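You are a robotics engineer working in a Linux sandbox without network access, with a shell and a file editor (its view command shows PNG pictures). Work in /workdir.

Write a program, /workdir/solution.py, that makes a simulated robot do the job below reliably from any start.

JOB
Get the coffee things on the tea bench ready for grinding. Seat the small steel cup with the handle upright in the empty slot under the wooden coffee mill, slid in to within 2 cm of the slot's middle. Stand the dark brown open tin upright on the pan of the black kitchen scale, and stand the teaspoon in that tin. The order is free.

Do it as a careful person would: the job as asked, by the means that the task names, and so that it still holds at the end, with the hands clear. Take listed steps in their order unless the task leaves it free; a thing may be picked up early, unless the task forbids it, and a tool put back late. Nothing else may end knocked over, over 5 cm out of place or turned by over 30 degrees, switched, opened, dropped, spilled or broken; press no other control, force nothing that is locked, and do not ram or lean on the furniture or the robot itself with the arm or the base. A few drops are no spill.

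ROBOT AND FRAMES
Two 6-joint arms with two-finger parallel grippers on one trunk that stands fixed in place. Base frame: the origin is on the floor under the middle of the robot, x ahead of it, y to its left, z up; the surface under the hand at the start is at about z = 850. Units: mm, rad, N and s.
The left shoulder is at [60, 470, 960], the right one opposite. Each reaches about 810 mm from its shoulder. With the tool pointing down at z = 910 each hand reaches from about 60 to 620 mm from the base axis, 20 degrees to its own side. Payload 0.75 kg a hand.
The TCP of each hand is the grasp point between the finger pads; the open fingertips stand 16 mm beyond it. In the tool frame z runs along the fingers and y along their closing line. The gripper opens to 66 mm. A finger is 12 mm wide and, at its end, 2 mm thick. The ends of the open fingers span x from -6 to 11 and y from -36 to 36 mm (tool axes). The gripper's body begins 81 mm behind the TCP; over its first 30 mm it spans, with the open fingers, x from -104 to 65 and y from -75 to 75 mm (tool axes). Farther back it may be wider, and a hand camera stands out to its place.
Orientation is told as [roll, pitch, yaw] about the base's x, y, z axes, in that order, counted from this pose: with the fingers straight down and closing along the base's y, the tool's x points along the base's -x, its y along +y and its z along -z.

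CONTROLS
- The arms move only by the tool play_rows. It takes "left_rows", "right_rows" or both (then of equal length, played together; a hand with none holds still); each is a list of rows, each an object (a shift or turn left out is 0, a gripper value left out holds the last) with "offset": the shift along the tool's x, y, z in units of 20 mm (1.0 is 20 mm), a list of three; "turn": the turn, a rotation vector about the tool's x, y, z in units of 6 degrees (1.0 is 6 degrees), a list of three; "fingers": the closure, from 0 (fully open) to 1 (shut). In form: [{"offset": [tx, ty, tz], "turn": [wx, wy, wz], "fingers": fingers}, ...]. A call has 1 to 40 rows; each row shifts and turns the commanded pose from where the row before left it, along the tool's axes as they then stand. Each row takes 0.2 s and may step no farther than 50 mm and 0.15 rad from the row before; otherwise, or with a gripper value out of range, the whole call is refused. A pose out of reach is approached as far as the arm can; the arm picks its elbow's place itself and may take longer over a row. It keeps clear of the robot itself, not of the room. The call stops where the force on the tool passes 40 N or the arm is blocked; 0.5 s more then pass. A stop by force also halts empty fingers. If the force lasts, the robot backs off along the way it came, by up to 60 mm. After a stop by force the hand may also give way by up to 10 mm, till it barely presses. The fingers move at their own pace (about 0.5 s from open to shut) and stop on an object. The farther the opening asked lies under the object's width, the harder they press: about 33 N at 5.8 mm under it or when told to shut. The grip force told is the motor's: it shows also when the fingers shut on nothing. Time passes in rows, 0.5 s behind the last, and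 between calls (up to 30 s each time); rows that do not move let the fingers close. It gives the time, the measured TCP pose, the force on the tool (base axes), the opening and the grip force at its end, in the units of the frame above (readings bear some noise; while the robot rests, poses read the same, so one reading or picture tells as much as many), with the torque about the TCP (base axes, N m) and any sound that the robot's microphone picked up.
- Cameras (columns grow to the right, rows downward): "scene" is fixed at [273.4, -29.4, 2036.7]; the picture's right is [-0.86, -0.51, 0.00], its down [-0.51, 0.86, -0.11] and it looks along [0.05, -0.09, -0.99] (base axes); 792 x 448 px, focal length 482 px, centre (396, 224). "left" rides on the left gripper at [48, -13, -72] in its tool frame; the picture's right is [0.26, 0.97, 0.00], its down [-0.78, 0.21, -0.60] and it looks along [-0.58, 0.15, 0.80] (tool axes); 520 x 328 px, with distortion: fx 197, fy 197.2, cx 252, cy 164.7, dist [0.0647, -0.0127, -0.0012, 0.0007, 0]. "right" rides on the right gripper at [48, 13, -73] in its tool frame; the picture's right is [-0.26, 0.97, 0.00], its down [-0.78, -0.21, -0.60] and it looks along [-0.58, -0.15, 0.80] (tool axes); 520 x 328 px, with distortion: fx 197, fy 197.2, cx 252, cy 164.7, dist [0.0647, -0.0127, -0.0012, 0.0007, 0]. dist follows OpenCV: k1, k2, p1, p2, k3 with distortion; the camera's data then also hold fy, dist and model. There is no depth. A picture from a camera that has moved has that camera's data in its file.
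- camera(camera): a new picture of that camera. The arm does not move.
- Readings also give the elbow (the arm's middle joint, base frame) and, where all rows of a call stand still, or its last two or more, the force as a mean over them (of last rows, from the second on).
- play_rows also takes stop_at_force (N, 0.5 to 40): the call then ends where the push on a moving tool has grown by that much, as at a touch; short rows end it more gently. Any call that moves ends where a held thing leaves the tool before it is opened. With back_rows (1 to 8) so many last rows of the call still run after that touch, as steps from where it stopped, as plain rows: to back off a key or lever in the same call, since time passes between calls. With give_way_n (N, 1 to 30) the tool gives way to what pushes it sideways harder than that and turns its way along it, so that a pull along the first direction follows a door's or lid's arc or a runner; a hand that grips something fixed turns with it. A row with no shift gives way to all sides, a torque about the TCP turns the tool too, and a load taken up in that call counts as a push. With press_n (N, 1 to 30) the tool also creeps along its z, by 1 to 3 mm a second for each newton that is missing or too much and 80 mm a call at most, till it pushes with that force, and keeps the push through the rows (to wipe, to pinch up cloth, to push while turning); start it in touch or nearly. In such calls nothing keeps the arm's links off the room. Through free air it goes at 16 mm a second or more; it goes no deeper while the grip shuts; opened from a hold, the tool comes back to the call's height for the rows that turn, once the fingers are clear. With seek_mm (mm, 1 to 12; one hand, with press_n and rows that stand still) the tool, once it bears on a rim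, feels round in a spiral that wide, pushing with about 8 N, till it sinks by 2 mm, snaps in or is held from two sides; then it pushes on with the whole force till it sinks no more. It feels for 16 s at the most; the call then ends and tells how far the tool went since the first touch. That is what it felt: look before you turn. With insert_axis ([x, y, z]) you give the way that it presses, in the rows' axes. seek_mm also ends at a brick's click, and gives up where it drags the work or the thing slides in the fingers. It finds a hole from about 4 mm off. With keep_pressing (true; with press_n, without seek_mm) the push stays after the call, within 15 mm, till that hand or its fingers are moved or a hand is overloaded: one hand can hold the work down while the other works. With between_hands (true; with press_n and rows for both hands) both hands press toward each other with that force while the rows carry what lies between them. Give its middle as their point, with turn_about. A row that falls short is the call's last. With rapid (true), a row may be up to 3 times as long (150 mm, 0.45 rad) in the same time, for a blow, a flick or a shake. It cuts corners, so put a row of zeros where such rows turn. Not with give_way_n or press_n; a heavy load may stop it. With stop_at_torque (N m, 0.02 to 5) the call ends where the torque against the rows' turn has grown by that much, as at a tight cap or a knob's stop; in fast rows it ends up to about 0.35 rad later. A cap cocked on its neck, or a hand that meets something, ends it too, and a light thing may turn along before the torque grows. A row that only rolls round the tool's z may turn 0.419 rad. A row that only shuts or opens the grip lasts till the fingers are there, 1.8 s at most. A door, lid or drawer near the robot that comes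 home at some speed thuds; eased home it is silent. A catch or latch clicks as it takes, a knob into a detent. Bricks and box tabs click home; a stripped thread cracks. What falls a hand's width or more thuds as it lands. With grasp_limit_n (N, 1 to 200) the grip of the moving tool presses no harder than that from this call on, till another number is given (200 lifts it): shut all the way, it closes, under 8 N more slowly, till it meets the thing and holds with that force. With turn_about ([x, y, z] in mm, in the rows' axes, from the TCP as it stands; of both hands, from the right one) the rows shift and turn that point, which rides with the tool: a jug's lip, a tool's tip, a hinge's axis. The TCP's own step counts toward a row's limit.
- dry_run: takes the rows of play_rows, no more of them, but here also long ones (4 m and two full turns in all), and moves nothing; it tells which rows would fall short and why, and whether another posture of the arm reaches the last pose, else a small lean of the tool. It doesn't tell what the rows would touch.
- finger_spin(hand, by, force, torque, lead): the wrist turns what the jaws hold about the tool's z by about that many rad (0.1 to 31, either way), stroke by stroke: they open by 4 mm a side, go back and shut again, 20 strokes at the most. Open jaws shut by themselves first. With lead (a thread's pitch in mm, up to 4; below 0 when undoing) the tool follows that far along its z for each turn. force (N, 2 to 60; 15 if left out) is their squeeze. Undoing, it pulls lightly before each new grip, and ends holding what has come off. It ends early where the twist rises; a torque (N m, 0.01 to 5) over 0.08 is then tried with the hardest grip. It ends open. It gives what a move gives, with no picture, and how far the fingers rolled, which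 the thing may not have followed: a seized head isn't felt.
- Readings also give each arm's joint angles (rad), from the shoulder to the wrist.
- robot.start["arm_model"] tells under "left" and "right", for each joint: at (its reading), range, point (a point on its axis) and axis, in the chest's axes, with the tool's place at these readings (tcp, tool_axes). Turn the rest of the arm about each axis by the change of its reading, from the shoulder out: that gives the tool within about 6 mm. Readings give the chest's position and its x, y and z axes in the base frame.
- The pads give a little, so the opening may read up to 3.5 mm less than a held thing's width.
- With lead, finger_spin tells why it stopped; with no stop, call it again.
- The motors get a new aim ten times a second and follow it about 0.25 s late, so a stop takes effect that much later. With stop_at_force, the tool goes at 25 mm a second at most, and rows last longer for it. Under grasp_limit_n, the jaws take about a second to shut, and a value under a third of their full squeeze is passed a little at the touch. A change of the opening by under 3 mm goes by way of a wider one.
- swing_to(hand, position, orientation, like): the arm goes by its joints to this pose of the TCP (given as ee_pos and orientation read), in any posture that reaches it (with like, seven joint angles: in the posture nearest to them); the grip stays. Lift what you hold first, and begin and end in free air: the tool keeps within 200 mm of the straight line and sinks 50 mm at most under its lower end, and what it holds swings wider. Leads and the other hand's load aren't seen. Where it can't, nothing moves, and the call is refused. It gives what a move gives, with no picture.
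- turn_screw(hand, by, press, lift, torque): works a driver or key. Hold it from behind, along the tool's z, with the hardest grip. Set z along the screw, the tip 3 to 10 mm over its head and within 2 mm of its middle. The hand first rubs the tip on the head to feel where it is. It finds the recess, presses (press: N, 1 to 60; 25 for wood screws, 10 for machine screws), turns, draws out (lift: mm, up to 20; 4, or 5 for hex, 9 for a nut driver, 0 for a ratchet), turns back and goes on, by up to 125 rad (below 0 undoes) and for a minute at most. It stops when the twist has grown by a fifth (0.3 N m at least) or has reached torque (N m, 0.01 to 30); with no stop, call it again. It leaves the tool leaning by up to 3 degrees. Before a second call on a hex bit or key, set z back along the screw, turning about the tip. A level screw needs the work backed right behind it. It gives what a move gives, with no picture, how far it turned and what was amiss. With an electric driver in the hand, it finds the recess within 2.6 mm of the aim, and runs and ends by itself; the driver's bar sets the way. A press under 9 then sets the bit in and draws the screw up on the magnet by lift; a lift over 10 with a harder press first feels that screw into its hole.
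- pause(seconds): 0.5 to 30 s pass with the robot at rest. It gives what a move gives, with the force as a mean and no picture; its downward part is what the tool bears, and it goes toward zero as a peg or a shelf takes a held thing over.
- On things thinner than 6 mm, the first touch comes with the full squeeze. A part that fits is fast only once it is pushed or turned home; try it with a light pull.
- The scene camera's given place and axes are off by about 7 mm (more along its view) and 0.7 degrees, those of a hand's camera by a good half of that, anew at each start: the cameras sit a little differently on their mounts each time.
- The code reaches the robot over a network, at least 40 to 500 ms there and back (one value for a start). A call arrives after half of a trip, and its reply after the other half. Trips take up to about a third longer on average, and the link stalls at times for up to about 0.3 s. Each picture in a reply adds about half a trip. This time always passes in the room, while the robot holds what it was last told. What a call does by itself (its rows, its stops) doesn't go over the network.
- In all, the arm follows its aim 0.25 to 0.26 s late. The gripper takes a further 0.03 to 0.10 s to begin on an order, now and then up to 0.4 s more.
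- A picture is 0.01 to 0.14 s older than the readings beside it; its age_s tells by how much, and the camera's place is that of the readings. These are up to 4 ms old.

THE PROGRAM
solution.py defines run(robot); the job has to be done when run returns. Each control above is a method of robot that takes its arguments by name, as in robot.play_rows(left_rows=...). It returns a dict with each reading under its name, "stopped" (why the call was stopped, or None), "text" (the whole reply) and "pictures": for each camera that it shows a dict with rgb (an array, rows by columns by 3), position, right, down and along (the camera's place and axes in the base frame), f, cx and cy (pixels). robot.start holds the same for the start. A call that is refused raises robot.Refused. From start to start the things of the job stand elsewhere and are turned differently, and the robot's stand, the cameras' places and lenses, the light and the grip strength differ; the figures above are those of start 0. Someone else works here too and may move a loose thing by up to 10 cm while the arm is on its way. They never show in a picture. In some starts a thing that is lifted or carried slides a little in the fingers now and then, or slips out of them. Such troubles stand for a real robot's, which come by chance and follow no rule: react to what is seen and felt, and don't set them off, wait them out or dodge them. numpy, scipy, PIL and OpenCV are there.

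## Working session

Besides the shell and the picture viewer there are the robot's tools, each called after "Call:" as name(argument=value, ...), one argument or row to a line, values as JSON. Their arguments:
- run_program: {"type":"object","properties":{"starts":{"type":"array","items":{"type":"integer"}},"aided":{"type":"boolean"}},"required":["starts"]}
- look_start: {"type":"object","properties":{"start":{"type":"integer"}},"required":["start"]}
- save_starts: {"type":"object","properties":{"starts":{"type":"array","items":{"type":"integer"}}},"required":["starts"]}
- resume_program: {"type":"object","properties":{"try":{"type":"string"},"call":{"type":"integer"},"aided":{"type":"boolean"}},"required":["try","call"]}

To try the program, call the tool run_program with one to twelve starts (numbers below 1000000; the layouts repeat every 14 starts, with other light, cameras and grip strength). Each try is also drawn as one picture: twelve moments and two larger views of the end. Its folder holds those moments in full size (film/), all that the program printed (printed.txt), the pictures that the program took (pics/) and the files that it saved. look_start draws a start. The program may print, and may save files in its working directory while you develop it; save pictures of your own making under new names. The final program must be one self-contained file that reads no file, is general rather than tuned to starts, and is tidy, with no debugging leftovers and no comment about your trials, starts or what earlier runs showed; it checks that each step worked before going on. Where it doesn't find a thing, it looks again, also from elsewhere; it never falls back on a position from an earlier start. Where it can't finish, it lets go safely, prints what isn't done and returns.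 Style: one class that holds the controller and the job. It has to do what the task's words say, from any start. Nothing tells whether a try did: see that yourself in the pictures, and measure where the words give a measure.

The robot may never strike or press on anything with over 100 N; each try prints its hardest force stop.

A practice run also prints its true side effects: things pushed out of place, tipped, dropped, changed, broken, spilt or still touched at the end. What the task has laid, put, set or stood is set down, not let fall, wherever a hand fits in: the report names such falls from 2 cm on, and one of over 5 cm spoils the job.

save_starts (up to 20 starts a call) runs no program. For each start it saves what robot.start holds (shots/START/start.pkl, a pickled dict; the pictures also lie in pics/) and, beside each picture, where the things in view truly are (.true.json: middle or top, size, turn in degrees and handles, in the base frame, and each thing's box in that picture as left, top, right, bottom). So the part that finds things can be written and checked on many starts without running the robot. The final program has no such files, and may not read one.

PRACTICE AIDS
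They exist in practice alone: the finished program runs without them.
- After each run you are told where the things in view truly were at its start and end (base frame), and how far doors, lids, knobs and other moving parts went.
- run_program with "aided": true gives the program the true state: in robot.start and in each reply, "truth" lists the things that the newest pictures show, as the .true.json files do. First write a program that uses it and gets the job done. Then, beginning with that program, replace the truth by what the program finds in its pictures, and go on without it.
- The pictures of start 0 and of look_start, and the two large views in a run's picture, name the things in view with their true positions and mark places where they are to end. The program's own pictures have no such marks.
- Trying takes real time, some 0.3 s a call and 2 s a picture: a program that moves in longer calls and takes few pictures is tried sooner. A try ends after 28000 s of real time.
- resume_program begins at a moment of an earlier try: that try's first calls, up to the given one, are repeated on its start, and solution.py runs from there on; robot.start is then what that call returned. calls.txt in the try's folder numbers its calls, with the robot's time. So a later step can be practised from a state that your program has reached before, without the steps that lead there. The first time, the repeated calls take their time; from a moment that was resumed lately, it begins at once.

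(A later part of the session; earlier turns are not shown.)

Call:
run_program(
  starts=[500,501,502,503,504,505,506,507,508,509,510,511],
)

```text
start 500: the program ran to its end; ended at 291 s after 194 calls; force stops 0; side effects: none; picture: runs/045_start500/film.png
truly, at the start (base frame, mm): grounds cup middle [319.0, -65.0, 878.0], turned -90.0 degrees; ground coffee tin middle [431.0, -283.0, 892.0], turned 74.0 degrees; kitchen scale pan top [633.0, -320.0, 868.0], turned -90.0 degrees; teaspoon middle [397.0, -197.0, 852.0], turned -173.0 degrees; guest cup middle [575.0, 470.0, 882.0], turned -90.0 degrees; tea cup middle [560.0, 310.0, 889.0], turned -90.0 degrees; guest cup middle [575.0, 610.0, 882.0], turned -90.0 degrees; kitchen scale tare button middle [529.0, -375.0, 869.0], slid to -0.0 (shut 0.0, open 2.0); serving tray middle [635.0, 540.0, 859.0], turned -90.0 degrees; coffee mill crank middle [410.0, 8.0, 1036.0], turned to -0.0 degrees (shut 0.0, open 360.0); wooden saucer middle [685.0, 470.0, 863.0], turned -90.0 degrees; tea cup middle [660.0, 310.0, 889.0], turned -90.0 degrees; kitchen scale middle [615.0, -320.0, 859.0], turned -90.0 degrees; wooden saucer middle [685.0, 610.0, 863.0], turned -90.0 degrees; matcha bowl middle [580.0, 170.0, 885.0], turned -90.0 degrees; table cloth middle [595.0, -104.0, 851.0], its own corners [[511.0, -19.0, 851.0], [515.0, -184.0, 852.0], [671.0, -185.0, 851.0], [667.0, -19.0, 853.0]], 100% lying open
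truly, at the end (base frame, mm): grounds cup middle [399.0, 72.0, 890.0], turned -91.0 degrees; coffee mill cup bay top [405.0, 70.0, 862.0], turned -90.0 degrees; ground coffee tin middle [625.0, -320.0, 910.0], turned 61.0 degrees; teaspoon middle [635.0, -317.0, 923.0], turned -164.0 degrees; coffee mill crank middle [410.0, 8.0, 1036.0], turned to 0.0 degrees (shut 0.0, open 360.0); guest cup middle [575.0, 470.0, 882.0], turned -90.0 degrees; coffee mill middle [410.0, 70.0, 927.0], turned -90.0 degrees; tea cup middle [560.0, 310.0, 889.0], turned -90.0 degrees; guest cup middle [575.0, 610.0, 882.0], turned -90.0 degrees; serving tray middle [635.0, 540.0, 859.0], turned -90.0 degrees; wooden saucer middle [685.0, 470.0, 863.0], turned -90.0 degrees; tea cup middle [660.0, 310.0, 889.0], turned -90.0 degrees; wooden saucer middle [685.0, 610.0, 863.0], turned -90.0 degrees; bamboo whisk middle [560.0, 55.0, 903.0], turned -90.0 degrees; matcha bowl middle [580.0, 170.0, 885.0], turned -90.0 degrees
truly, parts that move: kitchen scale tare button slides from 0 (shut) to 2 (open) mm: -0 at the start, -0 to -0 on the way, -0 at the end; coffee mill crank turns from 0 (shut) to 360 (open) degrees: -0 at the start, -0 to -0 on the way, 0 at the end; green tea button slides from 0 (shut) to 3 (open) mm: -0 at the start, -0 to -0 on the way, -0 at the end; kettle switch turns from 0 (shut) to 14 (open) degrees: 0 at the start, 0 to 0 on the way, 0 at the end; tea chest top drawer slides from 0 (shut) to 416 (open) mm: 0 at the start, 0 to 0 on the way, 0 at the end; kettle lid turns from 0 (shut) to 82 (open) degrees: -0 at the start, -0 to -0 on the way, -0 at the end
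The coffee things are ready.

start 501: the program ran to its end; ended at 386 s after 218 calls; force stops 0; side effects: none; picture: runs/045_start501/film.png
truly, at the start (base frame, mm): grounds cup middle [508.0, -86.0, 878.0], turned -90.0 degrees; ground coffee tin middle [520.0, -185.0, 892.0], turned 5.0 degrees; kitchen scale pan top [683.0, -320.0, 868.0], turned -90.0 degrees; teaspoon middle [330.0, -251.0, 852.0], turned -168.0 degrees; coffee mill crank middle [460.0, 8.0, 1036.0], turned to -0.0 degrees (shut 0.0, open 360.0); coffee mill middle [460.0, 70.0, 927.0], turned -90.0 degrees; bamboo whisk middle [610.0, 55.0, 903.0], turned -90.0 degrees; kitchen scale tare button middle [579.0, -375.0, 869.0], slid to -0.0 (shut 0.0, open 2.0); matcha bowl middle [630.0, 170.0, 885.0], turned -90.0 degrees
truly, at the end (base frame, mm): grounds cup middle [446.0, 72.0, 890.0], turned -90.0 degrees; coffee mill cup bay top [455.0, 70.0, 862.0], turned -90.0 degrees; ground coffee tin middle [678.0, -322.0, 910.0], turned -19.0 degrees; kitchen scale pan top [683.0, -320.0, 868.0], turned -90.0 degrees; teaspoon middle [686.0, -318.0, 923.0], turned -160.0 degrees; coffee mill crank middle [460.0, 8.0, 1036.0], turned to -0.0 degrees (shut 0.0, open 360.0); coffee mill middle [460.0, 70.0, 927.0], turned -90.0 degrees; guest cup middle [625.0, 470.0, 882.0], turned -90.0 degrees; bamboo whisk middle [610.0, 55.0, 903.0], turned -90.0 degrees; tea cup middle [610.0, 310.0, 889.0], turned -90.0 degrees; guest cup middle [625.0, 610.0, 882.0], turned -90.0 degrees
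truly, parts that move: coffee mill crank turns from 0 (shut) to 360 (open) degrees: -0 at the start, -0 to -0 on the way, -0 at the end; kitchen scale tare button slides from 0 (shut) to 2 (open) mm: -0 at the start, -0 to -0 on the way, -0 at the end; kettle switch turns from 0 (shut) to 14 (open) degrees: 0 at the start, 0 to 0 on the way, 0 at the end; tea chest top drawer slides from 0 (shut) to 416 (open) mm: 0 at the start, 0 to 0 on the way, 0 at the end; kettle lid turns from 0 (shut) to 82 (open) degrees: -0 at the start, -0 to -0 on the way, -0 at the end; tea chest second drawer slides from 0 (shut) to 416 (open) mm: 0 at the start, 0 to 0 on the way, 0 at the end
With the spoon, the spoon is not where it was.
With the spoon, the spoon is not where it was.
The coffee things are ready.

start 502: the program ran to its end; ended at 296 s after 197 calls; force stops 0; side effects: none; picture: runs/045_start502/film.png
truly, at the start (base frame, mm): grounds cup middle [448.0, -125.0, 878.0], turned -90.0 degrees; ground coffee tin middle [467.0, -269.0, 892.0], turned 177.0 degrees; kitchen scale pan top [683.0, -370.0, 868.0], turned -90.0 degrees; teaspoon middle [355.0, -284.0, 852.0], turned 130.0 degrees; coffee mill crank middle [460.0, -42.0, 1036.0], turned to -0.0 degrees (shut 0.0, open 360.0); kitchen scale tare button middle [579.0, -425.0, 869.0], slid to -0.0 (shut 0.0, open 2.0); coffee mill middle [460.0, 20.0, 927.0], turned -90.0 degrees; guest cup middle [625.0, 420.0, 882.0], turned -90.0 degrees; guest cup middle [625.0, 560.0, 882.0], turned -90.0 degrees
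truly, at the end (base frame, mm): grounds cup middle [448.0, 22.0, 890.0], turned -90.0 degrees; ground coffee tin middle [681.0, -373.0, 910.0], turned 159.0 degrees; teaspoon middle [694.0, -374.0, 925.0], turned -171.0 degrees; coffee mill crank middle [460.0, -42.0, 1036.0], turned to -0.0 degrees (shut 0.0, open 360.0); coffee mill middle [460.0, 20.0, 927.0], turned -90.0 degrees; bamboo whisk middle [610.0, 5.0, 903.0], turned -90.0 degrees; guest cup middle [625.0, 420.0, 882.0], turned -90.0 degrees; guest cup middle [625.0, 560.0, 882.0], turned -90.0 degrees
truly, parts that move: coffee mill crank turns from 0 (shut) to 360 (open) degrees: -0 at the start, -0 to -0 on the way, -0 at the end; kitchen scale tare button slides from 0 (shut) to 2 (open) mm: -0 at the start, -0 to -0 on the way, -0 at the end; green tea button slides from 0 (shut) to 3 (open) mm: -0 at the start, -0 to -0 on the way, -0 at the end; kettle switch turns from 0 (shut) to 14 (open) degrees: 0 at the start, 0 to 0 on the way, 0 at the end; kettle lid turns from 0 (shut) to 82 (open) degrees: -0 at the start, -0 to -0 on the way, -0 at the end; tea chest top drawer slides from 0 (shut) to 416 (open) mm: 0 at the start, 0 to 0 on the way, 0 at the end
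With the cup, the cup is not where it was.
The coffee things are ready.

start 503: the program ran to its end; ended at 275 s after 187 calls; force stops 0; side effects: none; picture: runs/045_start503/film.png
truly, at the start (base frame, mm): grounds cup middle [378.0, -89.0, 878.0], turned -90.0 degrees; ground coffee tin middle [491.0, -242.0, 892.0], turned -160.0 degrees; kitchen scale pan top [683.0, -320.0, 868.0], turned -90.0 degrees; teaspoon middle [475.0, -414.0, 852.0], turned -18.0 degrees; guest cup middle [625.0, 470.0, 882.0], turned -90.0 degrees; kitchen scale tare button middle [579.0, -375.0, 869.0], slid to -0.0 (shut 0.0, open 2.0); tea cup middle [610.0, 310.0, 889.0], turned -90.0 degrees; guest cup middle [625.0, 610.0, 882.0], turned -90.0 degrees; coffee mill crank middle [460.0, 8.0, 1036.0], turned to -0.0 degrees (shut 0.0, open 360.0); serving tray middle [685.0, 540.0, 859.0], turned -90.0 degrees; kitchen scale middle [665.0, -320.0, 859.0], turned -90.0 degrees; tea cup middle [710.0, 310.0, 889.0], turned -90.0 degrees; wooden saucer middle [735.0, 470.0, 863.0], turned -90.0 degrees; wooden saucer middle [735.0, 610.0, 863.0], turned -90.0 degrees; matcha bowl middle [630.0, 170.0, 885.0], turned -90.0 degrees
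truly, at the end (base frame, mm): grounds cup middle [448.0, 72.0, 890.0], turned -90.0 degrees; coffee mill cup bay top [455.0, 70.0, 862.0], turned -90.0 degrees; ground coffee tin middle [687.0, -322.0, 910.0], turned 177.0 degrees; teaspoon middle [696.0, -317.0, 923.0], turned -166.0 degrees; coffee mill crank middle [460.0, 8.0, 1036.0], turned to 0.0 degrees (shut 0.0, open 360.0); guest cup middle [625.0, 470.0, 882.0], turned -90.0 degrees; coffee mill middle [460.0, 70.0, 927.0], turned -90.0 degrees; tea cup middle [610.0, 310.0, 889.0], turned -90.0 degrees; guest cup middle [625.0, 610.0, 882.0], turned -90.0 degrees; serving tray middle [685.0, 540.0, 859.0], turned -90.0 degrees; tea cup middle [710.0, 310.0, 889.0], turned -90.0 degrees; wooden saucer middle [735.0, 470.0, 863.0], turned -90.0 degrees; wooden saucer middle [735.0, 610.0, 863.0], turned -90.0 degrees; bamboo whisk middle [610.0, 55.0, 903.0], turned -90.0 degrees; matcha bowl middle [630.0, 170.0, 885.0], turned -90.0 degrees
truly, parts that move: kitchen scale tare button slides from 0 (shut) to 2 (open) mm: -0 at the start, -0 to -0 on the way, -0 at the end; coffee mill crank turns from 0 (shut) to 360 (open) degrees: -0 at the start, -0 to -0 on the way, 0 at the end; green tea button slides from 0 (shut) to 3 (open) mm: -0 at the start, -0 to -0 on the way, -0 at the end; kettle switch turns from 0 (shut) to 14 (open) degrees: 0 at the start, 0 to 0 on the way, 0 at the end; tea chest top drawer slides from 0 (shut) to 416 (open) mm: 0 at the start, 0 to 0 on the way, 0 at the end; kettle lid turns from 0 (shut) to 82 (open) degrees: -0 at the start, -0 to -0 on the way, -0 at the end
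The coffee things are ready.

start 504: the program ran to its end; ended at 1279 s after 553 calls; force stops 0; side effects: none; picture: runs/045_start504/film.png
truly, at the start (base frame, mm): grounds cup middle [406.0, -58.0, 878.0], turned -90.0 degrees; ground coffee tin middle [369.0, -245.0, 892.0], turned 55.0 degrees; kitchen scale pan top [633.0, -320.0, 868.0], turned -90.0 degrees; teaspoon middle [388.0, -334.0, 852.0], turned -16.0 degrees; coffee mill crank middle [410.0, 8.0, 1036.0], turned to -0.0 degrees (shut 0.0, open 360.0); kitchen scale tare button middle [529.0, -375.0, 869.0], slid to -0.0 (shut 0.0, open 2.0); guest cup middle [575.0, 470.0, 882.0], turned -90.0 degrees; tea cup middle [560.0, 310.0, 889.0], turned -90.0 degrees; guest cup middle [575.0, 610.0, 882.0], turned -90.0 degrees; kitchen scale middle [615.0, -320.0, 859.0], turned -90.0 degrees
truly, at the end (base frame, mm): grounds cup middle [397.0, 73.0, 890.0], turned -91.0 degrees; ground coffee tin middle [640.0, -322.0, 910.0], turned 28.0 degrees; teaspoon middle [708.0, -317.0, 905.0], turned 17.0 degrees; coffee mill crank middle [410.0, 8.0, 1036.0], turned to 0.0 degrees (shut 0.0, open 360.0); coffee mill middle [410.0, 70.0, 927.0], turned -90.0 degrees; guest cup middle [575.0, 470.0, 882.0], turned -90.0 degrees; bamboo whisk middle [560.0, 55.0, 903.0], turned -90.0 degrees; tea cup middle [560.0, 310.0, 889.0], turned -90.0 degrees; guest cup middle [575.0, 610.0, 882.0], turned -90.0 degrees
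truly, parts that move: coffee mill crank turns from 0 (shut) to 360 (open) degrees: -0 at the start, -0 to -0 on the way, 0 at the end; kitchen scale tare button slides from 0 (shut) to 2 (open) mm: -0 at the start, -0 to -0 on the way, -0 at the end; green tea button slides from 0 (shut) to 3 (open) mm: -0 at the start, -0 to -0 on the way, -0 at the end; tea chest top drawer slides from 0 (shut) to 416 (open) mm: 0 at the start, 0 to 0 on the way, 0 at the end; kettle switch turns from 0 (shut) to 14 (open) degrees: 0 at the start, 0 to 0 on the way, 0 at the end; kettle lid turns from 0 (shut) to 82 (open) degrees: -0 at the start, -0 to -0 on the way, -0 at the end
With the cup, the cup is not where it was.
With the spoon, the spoon is nowhere to be seen.
With the spoon, the spoon is nowhere to be seen.
With the spoon, the spoon is nowhere to be seen.
With the spoon, the spoon is nowhere to be seen.
With the spoon, the spoon is nowhere to be seen.
With the spoon, the spoon is nowhere to be seen.
With the spoon, the spoon is nowhere to be seen.
Not done: the spoon in the tin.

start 505: the program ran to its end; ended at 276 s after 182 calls; force stops 0; side effects: none; picture: runs/045_start505/film.png
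truly, at the start (base frame, mm): grounds cup middle [419.0, -81.0, 878.0], turned -90.0 degrees; ground coffee tin middle [376.0, -248.0, 892.0], turned 108.0 degrees; kitchen scale pan top [683.0, -320.0, 868.0], turned -90.0 degrees; teaspoon middle [352.0, -389.0, 852.0], turned -18.0 degrees; guest cup middle [625.0, 470.0, 882.0], turned -90.0 degrees; coffee mill crank middle [460.0, 8.0, 1036.0], turned to -0.0 degrees (shut 0.0, open 360.0); guest cup middle [625.0, 610.0, 882.0], turned -90.0 degrees; kitchen scale tare button middle [579.0, -375.0, 869.0], slid to -0.0 (shut 0.0, open 2.0); serving tray middle [685.0, 540.0, 859.0], turned -90.0 degrees; wooden saucer middle [735.0, 470.0, 863.0], turned -90.0 degrees; coffee mill middle [460.0, 70.0, 927.0], turned -90.0 degrees; wooden saucer middle [735.0, 610.0, 863.0], turned -90.0 degrees; matcha bowl middle [630.0, 170.0, 885.0], turned -90.0 degrees
truly, at the end (base frame, mm): grounds cup middle [448.0, 71.0, 890.0], turned -89.0 degrees; coffee mill cup bay top [455.0, 70.0, 862.0], turned -90.0 degrees; ground coffee tin middle [683.0, -320.0, 910.0], turned 86.0 degrees; teaspoon middle [701.0, -317.0, 928.0], turned -169.0 degrees; coffee mill crank middle [460.0, 8.0, 1036.0], turned to -0.0 degrees (shut 0.0, open 360.0); guest cup middle [625.0, 470.0, 882.0], turned -90.0 degrees; coffee mill middle [460.0, 70.0, 927.0], turned -90.0 degrees; guest cup middle [625.0, 610.0, 882.0], turned -90.0 degrees; serving tray middle [685.0, 540.0, 859.0], turned -90.0 degrees; tea cup middle [710.0, 310.0, 889.0], turned -90.0 degrees; wooden saucer middle [735.0, 470.0, 863.0], turned -90.0 degrees; wooden saucer middle [735.0, 610.0, 863.0], turned -90.0 degrees; matcha bowl middle [630.0,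 170.0, 885.0], turned -90.0 degrees
truly, parts that move: coffee mill crank turns from 0 (shut) to 360 (open) degrees: -0 at the start, -0 to -0 on the way, -0 at the end; kitchen scale tare button slides from 0 (shut) to 2 (open) mm: -0 at the start, -0 to -0 on the way, -0 at the end; kettle switch turns from 0 (shut) to 14 (open) degrees: 0 at the start, 0 to 0 on the way, 0 at the end; kettle lid turns from 0 (shut) to 82 (open) degrees: -0 at the start, -0 to -0 on the way, -0 at the end
The coffee things are ready.

start 506: the program ran to its end; ended at 269 s after 185 calls; force stops 0; side effects: none; picture: runs/045_start506/film.png
truly, at the start (base frame, mm): grounds cup middle [440.0, -207.0, 878.0], turned -90.0 degrees; ground coffee tin middle [435.0, -358.0, 892.0], turned 15.0 degrees; kitchen scale pan top [633.0, -320.0, 868.0], turned -90.0 degrees; teaspoon middle [336.0, -384.0, 852.0], turned 81.0 degrees; guest cup middle [575.0, 470.0, 882.0], turned -90.0 degrees; tea cup middle [560.0, 310.0, 889.0], turned -90.0 degrees; guest cup middle [575.0, 610.0, 882.0], turned -90.0 degrees; kitchen scale tare button middle [529.0, -375.0, 869.0], slid to -0.0 (shut 0.0, open 2.0); serving tray middle [635.0, 540.0, 859.0], turned -90.0 degrees; wooden saucer middle [685.0, 470.0, 863.0], turned -90.0 degrees; tea cup middle [660.0, 310.0, 889.0], turned -90.0 degrees; wooden saucer middle [685.0, 610.0, 863.0], turned -90.0 degrees; kitchen scale middle [615.0, -320.0, 859.0], turned -90.0 degrees; matcha bowl middle [580.0, 170.0, 885.0], turned -90.0 degrees
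truly, at the end (base frame, mm): grounds cup middle [398.0, 73.0, 890.0], turned -89.0 degrees; coffee mill cup bay top [405.0, 70.0, 862.0], turned -90.0 degrees; ground coffee tin middle [629.0, -322.0, 910.0], turned 14.0 degrees; teaspoon middle [642.0, -320.0, 925.0], turned -164.0 degrees; coffee mill crank middle [410.0, 8.0, 1036.0], turned to 0.0 degrees (shut 0.0, open 360.0); guest cup middle [575.0, 470.0, 882.0], turned -90.0 degrees; coffee mill middle [410.0, 70.0, 927.0], turned -90.0 degrees; tea cup middle [560.0, 310.0, 889.0], turned -90.0 degrees; guest cup middle [575.0, 610.0, 882.0], turned -90.0 degrees; serving tray middle [635.0, 540.0, 859.0], turned -90.0 degrees; wooden saucer middle [685.0, 470.0, 863.0], turned -90.0 degrees; tea cup middle [660.0, 310.0, 889.0], turned -90.0 degrees; bamboo whisk middle [560.0, 55.0, 903.0], turned -90.0 degrees; wooden saucer middle [685.0, 610.0, 863.0], turned -90.0 degrees; matcha bowl middle [580.0, 170.0, 885.0], turned -90.0 degrees
truly, parts that move: kitchen scale tare button slides from 0 (shut) to 2 (open) mm: -0 at the start, -0 to -0 on the way, -0 at the end; coffee mill crank turns from 0 (shut) to 360 (open) degrees: -0 at the start, -0 to -0 on the way, 0 at the end; kettle switch turns from 0 (shut) to 14 (open) degrees: 0 at the start, 0 to 0 on the way, 0 at the end; kettle lid turns from 0 (shut) to 82 (open) degrees: -0 at the start, -0 to -0 on the way, -0 at the end
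The coffee things are ready.

start 507: the program ran to its end; ended at 329 s after 216 calls; force stops 0; side effects: none; picture: runs/045_start507/film.png
truly, at the start (base frame, mm): grounds cup middle [342.0, -59.0, 878.0], turned -90.0 degrees; ground coffee tin middle [374.0, -281.0, 892.0], turned -177.0 degrees; kitchen scale pan top [633.0, -320.0, 868.0], turned -90.0 degrees; teaspoon middle [368.0, -399.0, 852.0], turned -16.0 degrees; guest cup middle [575.0, 470.0, 882.0], turned -90.0 degrees; tea cup middle [560.0, 310.0, 889.0], turned -90.0 degrees; guest cup middle [575.0, 610.0, 882.0], turned -90.0 degrees; kitchen scale tare button middle [529.0, -375.0, 869.0], slid to -0.0 (shut 0.0, open 2.0); coffee mill crank middle [410.0, 8.0, 1036.0], turned to -0.0 degrees (shut 0.0, open 360.0)
truly, at the end (base frame, mm): grounds cup middle [397.0, 73.0, 890.0], turned -90.0 degrees; ground coffee tin middle [643.0, -322.0, 910.0], turned 162.0 degrees; teaspoon middle [652.0, -321.0, 923.0], turned -172.0 degrees; coffee mill crank middle [410.0, 8.0, 1036.0], turned to 0.0 degrees (shut 0.0, open 360.0); coffee mill middle [410.0, 70.0, 927.0], turned -90.0 degrees; guest cup middle [575.0, 470.0, 882.0], turned -90.0 degrees; bamboo whisk middle [560.0, 55.0, 903.0], turned -90.0 degrees; tea cup middle [560.0, 310.0, 889.0], turned -90.0 degrees; guest cup middle [575.0, 610.0, 882.0], turned -90.0 degrees
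truly, parts that move: kitchen scale tare button slides from 0 (shut) to 2 (open) mm: -0 at the start, -0 to -0 on the way, -0 at the end; coffee mill crank turns from 0 (shut) to 360 (open) degrees: -0 at the start, -0 to -0 on the way, 0 at the end; green tea button slides from 0 (shut) to 3 (open) mm: -0 at the start, -0 to -0 on the way, -0 at the end; kettle switch turns from 0 (shut) to 14 (open) degrees: 0 at the start, 0 to 0 on the way, 0 at the end; tea chest top drawer slides from 0 (shut) to 416 (open) mm: 0 at the start, 0 to 0 on the way, 0 at the end; kettle lid turns from 0 (shut) to 82 (open) degrees: -0 at the start, -0 to -0 on the way, -0 at the end; tea chest second drawer slides from 0 (shut) to 416 (open) mm: 0 at the start, 0 to 0 on the way, 0 at the end
With the cup, it slipped out of the fingers.
The coffee things are ready.

start 508: the program ran to its end; ended at 248 s after 176 calls; force stops 0; side effects: none; picture: runs/045_start508/film.png
truly, at the start (base frame, mm): grounds cup middle [312.0, -192.0, 878.0], turned -90.0 degrees; ground coffee tin middle [436.0, -221.0, 892.0], turned 63.0 degrees; kitchen scale pan top [633.0, -320.0, 868.0], turned -90.0 degrees; teaspoon middle [384.0, -366.0, 852.0], turned -93.0 degrees; guest cup middle [575.0, 470.0, 882.0], turned -90.0 degrees; kitchen scale tare button middle [529.0, -375.0, 869.0], slid to -0.0 (shut 0.0, open 2.0); tea cup middle [560.0, 310.0, 889.0], turned -90.0 degrees; guest cup middle [575.0, 610.0, 882.0], turned -90.0 degrees; serving tray middle [635.0, 540.0, 859.0], turned -90.0 degrees; coffee mill crank middle [410.0, 8.0, 1036.0], turned to -0.0 degrees (shut 0.0, open 360.0); kitchen scale middle [615.0, -320.0, 859.0], turned -90.0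 degrees; wooden saucer middle [685.0, 470.0, 863.0], turned -90.0 degrees; tea cup middle [660.0, 310.0, 889.0], turned -90.0 degrees; wooden saucer middle [685.0, 610.0, 863.0], turned -90.0 degrees; matcha bowl middle [580.0, 170.0, 885.0], turned -90.0 degrees; table cloth middle [595.0, -104.0, 851.0], its own corners [[511.0, -19.0, 851.0], [515.0, -184.0, 852.0], [671.0, -185.0, 851.0], [667.0, -19.0, 853.0]], 100% lying open
truly, at the end (base frame, mm): grounds cup middle [398.0, 72.0, 890.0], turned -89.0 degrees; coffee mill cup bay top [405.0, 70.0, 862.0], turned -90.0 degrees; ground coffee tin middle [634.0, -319.0, 910.0], turned 40.0 degrees; teaspoon middle [651.0, -317.0, 927.0], turned -167.0 degrees; coffee mill crank middle [410.0, 8.0, 1036.0], turned to 0.0 degrees (shut 0.0, open 360.0); guest cup middle [575.0, 470.0, 882.0], turned -90.0 degrees; coffee mill middle [410.0, 70.0, 927.0], turned -90.0 degrees; tea cup middle [560.0, 310.0, 889.0], turned -90.0 degrees; guest cup middle [575.0, 610.0, 882.0], turned -90.0 degrees; serving tray middle [635.0, 540.0, 859.0], turned -90.0 degrees; wooden saucer middle [685.0, 470.0, 863.0], turned -90.0 degrees; tea cup middle [660.0, 310.0, 889.0], turned -90.0 degrees; wooden saucer middle [685.0, 610.0, 863.0], turned -90.0 degrees; bamboo whisk middle [560.0, 55.0, 903.0], turned -90.0 degrees; matcha bowl middle [580.0, 170.0, 885.0], turned -90.0 degrees
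truly, parts that move: kitchen scale tare button slides from 0 (shut) to 2 (open) mm: -0 at the start, -0 to -0 on the way, -0 at the end; coffee mill crank turns from 0 (shut) to 360 (open) degrees: -0 at the start, -0 to -0 on the way, 0 at the end; kettle switch turns from 0 (shut) to 14 (open) degrees: 0 at the start, 0 to 0 on the way, 0 at the end; tea chest top drawer slides from 0 (shut) to 416 (open) mm: 0 at the start, 0 to 0 on the way, 0 at the end; kettle lid turns from 0 (shut) to 82 (open) degrees: -0 at the start, -0 to -0 on the way, -0 at the end
The coffee things are ready.

start 509: the program ran to its end; ended at 312 s after 215 calls; force stops 0; side effects: none; picture: runs/045_start509/film.png
truly, at the start (base frame, mm): grounds cup middle [357.0, -87.0, 878.0], turned -90.0 degrees; ground coffee tin middle [469.0, -382.0, 892.0], turned 85.0 degrees; kitchen scale pan top [683.0, -320.0, 868.0], turned -90.0 degrees; teaspoon middle [354.0, -211.0, 852.0], turned 5.0 degrees; guest cup middle [625.0, 470.0, 882.0], turned -90.0 degrees; kitchen scale tare button middle [579.0, -375.0, 869.0], slid to -0.0 (shut 0.0, open 2.0); guest cup middle [625.0, 610.0, 882.0], turned -90.0 degrees; coffee mill crank middle [460.0, 8.0, 1036.0], turned to -0.0 degrees (shut 0.0, open 360.0); serving tray middle [685.0, 540.0, 859.0], turned -90.0 degrees; kitchen scale middle [665.0, -320.0, 859.0], turned -90.0 degrees; tea cup middle [710.0, 310.0, 889.0], turned -90.0 degrees; wooden saucer middle [735.0, 470.0, 863.0], turned -90.0 degrees; matcha bowl middle [630.0, 170.0, 885.0], turned -90.0 degrees; wooden saucer middle [735.0, 610.0, 863.0], turned -90.0 degrees
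truly, at the end (base frame, mm): grounds cup middle [448.0, 72.0, 890.0], turned -90.0 degrees; coffee mill cup bay top [455.0, 70.0, 862.0], turned -90.0 degrees; ground coffee tin middle [689.0, -319.0, 910.0], turned 87.0 degrees; teaspoon middle [705.0, -317.0, 927.0], turned -166.0 degrees; coffee mill crank middle [460.0, 8.0, 1036.0], turned to -0.0 degrees (shut 0.0, open 360.0); guest cup middle [625.0, 470.0, 882.0], turned -90.0 degrees; coffee mill middle [460.0, 70.0, 927.0], turned -90.0 degrees; guest cup middle [625.0, 610.0, 882.0], turned -90.0 degrees; serving tray middle [685.0, 540.0, 859.0], turned -90.0 degrees; tea cup middle [710.0, 310.0, 889.0], turned -90.0 degrees; wooden saucer middle [735.0, 470.0, 863.0], turned -90.0 degrees; bamboo whisk middle [610.0, 55.0, 903.0], turned -90.0 degrees; matcha bowl middle [630.0, 170.0, 885.0], turned -90.0 degrees; wooden saucer middle [735.0, 610.0, 863.0], turned -90.0 degrees
truly, parts that move: kitchen scale tare button slides from 0 (shut) to 2 (open) mm: -0 at the start, -0 to -0 on the way, -0 at the end; coffee mill crank turns from 0 (shut) to 360 (open) degrees: -0 at the start, -0 to -0 on the way, -0 at the end; kettle switch turns from 0 (shut) to 14 (open) degrees: 0 at the start, 0 to 0 on the way, 0 at the end; kettle lid turns from 0 (shut) to 82 (open) degrees: -0 at the start, -0 to -0 on the way, -0 at the end; tea chest top drawer slides from 0 (shut) to 416 (open) mm: 0 at the start, 0 to 0 on the way, 0 at the end
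With the cup, the cup is not where it was.
The coffee things are ready.

start 510: the program ran to its end; ended at 261 s after 192 calls; force stops 0; side effects: none; picture: runs/045_start510/film.png
truly, at the start (base frame, mm): grounds cup middle [496.0, -142.0, 878.0], turned -90.0 degrees; ground coffee tin middle [486.0, -281.0, 892.0], turned 126.0 degrees; kitchen scale pan top [683.0, -320.0, 868.0], turned -90.0 degrees; teaspoon middle [349.0, -297.0, 852.0], turned 132.0 degrees; coffee mill crank middle [460.0, 8.0, 1036.0], turned to -0.0 degrees (shut 0.0, open 360.0); kitchen scale tare button middle [579.0, -375.0, 869.0], slid to -0.0 (shut 0.0, open 2.0); guest cup middle [625.0, 470.0, 882.0], turned -90.0 degrees; tea cup middle [610.0, 310.0, 889.0], turned -90.0 degrees
truly, at the end (base frame, mm): grounds cup middle [446.0, 73.0, 890.0], turned -90.0 degrees; coffee mill cup bay top [455.0, 70.0, 862.0], turned -90.0 degrees; ground coffee tin middle [682.0, -326.0, 910.0], turned 116.0 degrees; teaspoon middle [701.0, -322.0, 929.0], turned -168.0 degrees; coffee mill crank middle [460.0, 8.0, 1036.0], turned to 0.0 degrees (shut 0.0, open 360.0); coffee mill middle [460.0, 70.0, 927.0], turned -90.0 degrees; guest cup middle [625.0, 470.0, 882.0], turned -90.0 degrees; bamboo whisk middle [610.0, 55.0, 903.0], turned -90.0 degrees; tea cup middle [610.0, 310.0, 889.0], turned -90.0 degrees
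truly, parts that move: coffee mill crank turns from 0 (shut) to 360 (open) degrees: -0 at the start, -0 to -0 on the way, 0 at the end; kitchen scale tare button slides from 0 (shut) to 2 (open) mm: -0 at the start, -0 to -0 on the way, -0 at the end; kettle switch turns from 0 (shut) to 14 (open) degrees: 0 at the start, 0 to 0 on the way, 0 at the end; tea chest top drawer slides from 0 (shut) to 416 (open) mm: 0 at the start, 0 to 0 on the way, 0 at the end; kettle lid turns from 0 (shut) to 82 (open) degrees: -0 at the start, -0 to -0 on the way, -0 at the end; tea chest second drawer slides from 0 (shut) to 416 (open) mm: 0 at the start, 0 to 0 on the way, 0 at the end
The coffee things are ready.

start 511: the program ran to its end; ended at 303 s after 204 calls; force stops 0; side effects: none; picture: runs/045_start511/film.png
truly, at the start (base frame, mm): grounds cup middle [418.0, -63.0, 878.0], turned -90.0 degrees; ground coffee tin middle [477.0, -268.0, 892.0], turned -103.0 degrees; kitchen scale pan top [683.0, -320.0, 868.0], turned -90.0 degrees; teaspoon middle [376.0, -236.0, 852.0], turned 81.0 degrees; coffee mill crank middle [460.0, 8.0, 1036.0], turned to -0.0 degrees (shut 0.0, open 360.0); kitchen scale tare button middle [579.0, -375.0, 869.0], slid to -0.0 (shut 0.0, open 2.0); guest cup middle [625.0, 470.0, 882.0], turned -90.0 degrees; tea cup middle [610.0, 310.0, 889.0], turned -90.0 degrees; guest cup middle [625.0, 610.0, 882.0], turned -90.0 degrees
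truly, at the end (base frame, mm): grounds cup middle [447.0, 71.0, 890.0], turned -90.0 degrees; coffee mill cup bay top [455.0, 70.0, 862.0], turned -90.0 degrees; ground coffee tin middle [682.0, -323.0, 910.0], turned -127.0 degrees; teaspoon middle [700.0, -322.0, 928.0], turned -165.0 degrees; coffee mill crank middle [460.0, 8.0, 1036.0], turned to -0.0 degrees (shut 0.0, open 360.0); coffee mill middle [460.0, 70.0, 927.0], turned -90.0 degrees; guest cup middle [625.0, 470.0, 882.0], turned -90.0 degrees; bamboo whisk middle [610.0, 55.0, 903.0], turned -90.0 degrees; tea cup middle [610.0, 310.0, 889.0], turned -90.0 degrees
truly, parts that move: coffee mill crank turns from 0 (shut) to 360 (open) degrees: -0 at the start, -0 to -0 on the way, -0 at the end; kitchen scale tare button slides from 0 (shut) to 2 (open) mm: -0 at the start, -0 to -0 on the way, -0 at the end; kettle switch turns from 0 (shut) to 14 (open) degrees: 0 at the start, 0 to 0 on the way, 0 at the end; kettle lid turns from 0 (shut) to 82 (open) degrees: -0 at the start, -0 to -0 on the way, -0 at the end; tea chest top drawer slides from 0 (shut) to 416 (open) mm: 0 at the start, 0 to 0 on the way, 0 at the end
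With the cup, the cup is not where it was.
The coffee things are ready.
```

```bash
cd /workdir; ls runs/045_start504; cat runs/045_start504/printed.txt; cat runs/045_start504/calls.txt | tail -80; ls runs/045_start504/pics
```

```text
calls.txt
film
film.png
pics
printed.txt
solution.py
With the cup, the cup is not where it was.
With the spoon, the spoon is nowhere to be seen.
With the spoon, the spoon is nowhere to be seen.
With the spoon, the spoon is nowhere to be seen.
With the spoon, the spoon is nowhere to be seen.
With the spoon, the spoon is nowhere to be seen.
With the spoon, the spoon is nowhere to be seen.
With the spoon, the spoon is nowhere to be seen.
Not done: the spoon in the tin.
474 1063.7 s play_rows
475 1064.6 s play_rows
476 1065.9 s play_rows
477 1067.0 s play_rows
478 1067.2 s camera
479 1075.7 s play_rows
480 1076.6 s play_rows
481 1079.3 s play_rows
482 1080.7 s play_rows
483 1080.9 s camera
484 1089.1 s play_rows
485 1091.2 s play_rows
486 1092.6 s play_rows
487 1092.8 s camera
488 1101.2 s play_rows
489 1106.1 s play_rows
490 1107.4 s play_rows
491 1108.3 s play_rows
492 1108.5 s camera
493 1116.7 s play_rows
494 1117.7 s play_rows
495 1123.6 s play_rows
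496 1123.8 s camera
497 1131.5 s play_rows
498 1133.8 s play_rows
499 1134.8 s play_rows
500 1138.3 s play_rows
501 1139.7 s play_rows
502 1140.6 s play_rows
503 1140.8 s camera
504 1142.7 s play_rows
505 1144.8 s play_rows
506 1146.1 s play_rows
507 1146.3 s camera
508 1154.8 s play_rows
509 1157.4 s play_rows
510 1158.7 s play_rows
511 1159.0 s camera
512 1167.4 s play_rows
513 1168.3 s play_rows
514 1170.0 s play_rows
515 1171.0 s play_rows
516 1172.3 s play_rows
517 1173.2 s play_rows
518 1173.4 s camera
519 1181.7 s play_rows
520 1182.7 s play_rows
521 1184.8 s play_rows
522 1185.7 s play_rows
523 1187.0 s play_rows
524 1188.0 s play_rows
525 1188.2 s camera
526 1196.3 s play_rows
527 1197.3 s play_rows
528 1200.2 s play_rows
529 1201.5 s play_rows
530 1201.7 s camera
531 1209.6 s play_rows
532 1211.7 s play_rows
533 1213.0 s play_rows
534 1213.3 s camera
535 1221.2 s play_rows
536 1226.2 s play_rows
537 1227.5 s play_rows
538 1228.4 s play_rows
539 1228.6 s camera
540 1235.6 s play_rows
541 1241.5 s play_rows
542 1241.9 s camera
543 1253.0 s play_rows
544 1253.2 s camera
545 1260.8 s play_rows
546 1263.1 s play_rows
547 1264.1 s play_rows
548 1269.9 s play_rows
549 1271.2 s play_rows
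550 1272.2 s play_rows
551 1272.3 s camera
552 1274.1 s play_rows
553 1279.1 s play_rows
000_left.json
000_left.png
000_right.json
000_right.png
000_scene.json
000_scene.png
002_scene.json
002_scene.png
007_right.json
007_right.png
015_right.json
015_right.png
018_right.json
018_right.png
022_right.json
022_right.png
028_right.json
028_right.png
033_right.json
033_right.png
035_right.json
035_right.png
058_right.json
058_right.png
065_right.json
065_right.png
068_right.json
068_right.png
077_right.json
077_right.png
080_right.json
080_right.png
089_scene.json
089_scene.png
094_right.json
094_right.png
099_right.json
099_right.png
103_right.json
103_right.png
112_right.json
112_right.png
114_right.json
114_right.png
116_right.json
116_right.png
122_right.json
122_right.png
126_right.json
126_right.png
131_right.json
131_right.png
134_right.json
134_right.png
137_right.json
137_right.png
141_right.json
141_right.png
143_right.json
143_right.png
145_right.json
145_right.png
160_right.json
160_right.png
168_right.json
168_right.png
170_right.json
170_right.png
173_right.json
173_right.png
176_right.json
176_right.png
189_right.json
189_right.png
194_right.json
194_right.png
223_right.json
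223_right.png
227_scene.json
227_scene.png
229_scene.json
229_scene.png
232_right.json
232_right.png
238_right.json
238_right.png
246_right.json
246_right.png
253_right.json
253_right.png
259_right.json
259_right.png
263_right.json
263_right.png
269_right.json
269_right.png
278_right.json
278_right.png
281_scene.json
281_scene.png
284_right.json
284_right.png
291_right.json
291_right.png
298_right.json
298_right.png
306_right.json
306_right.png
311_right.json
311_right.png
316_right.json
316_right.png
321_right.json
321_right.png
326_scene.json
326_scene.png
333_right.json
333_right.png
337_right.json
337_right.png
343_right.json
343_right.png
350_right.json
350_right.png
358_right.json
358_right.png
363_right.json
363_right.png
367_right.json
367_right.png
373_right.json
373_right.png
377_scene.json
377_scene.png
379_scene.json
379_scene.png
385_right.json
385_right.png
387_right.json
387_right.png
392_right.json
392_right.png
400_right.json
400_right.png
404_scene.json
404_scene.png
406_scene.json
406_scene.png
409_right.json
409_right.png
414_right.json
414_right.png
422_right.json
422_right.png
429_right.json
429_right.png
434_right.json
434_right.png
438_right.json
438_right.png
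444_right.json
444_right.png
452_right.json
452_right.png
456_scene.json
456_scene.png
458_scene.json
458_scene.png
461_right.json
461_right.png
467_right.json
467_right.png
474_right.json
474_right.png
482_right.json
482_right.png
487_right.json
487_right.png
491_right.json
491_right.png
496_right.json
496_right.png
504_right.json
504_right.png
507_scene.json
507_scene.png
510_right.json
510_right.png
514_right.json
514_right.png
521_right.json
521_right.png
528_right.json
528_right.png
534_right.json
534_right.png
538_right.json
538_right.png
543_right.json
543_right.png
547_scene.json
547_scene.png
554_right.json
554_right.png
558_right.json
558_right.png
562_right.json
562_right.png
569_right.json
569_right.png
577_right.json
577_right.png
582_right.json
582_right.png
586_right.json
586_right.png
591_right.json
591_right.png
594_scene.json
594_scene.png
596_scene.json
596_scene.png
603_right.json
603_right.png
```

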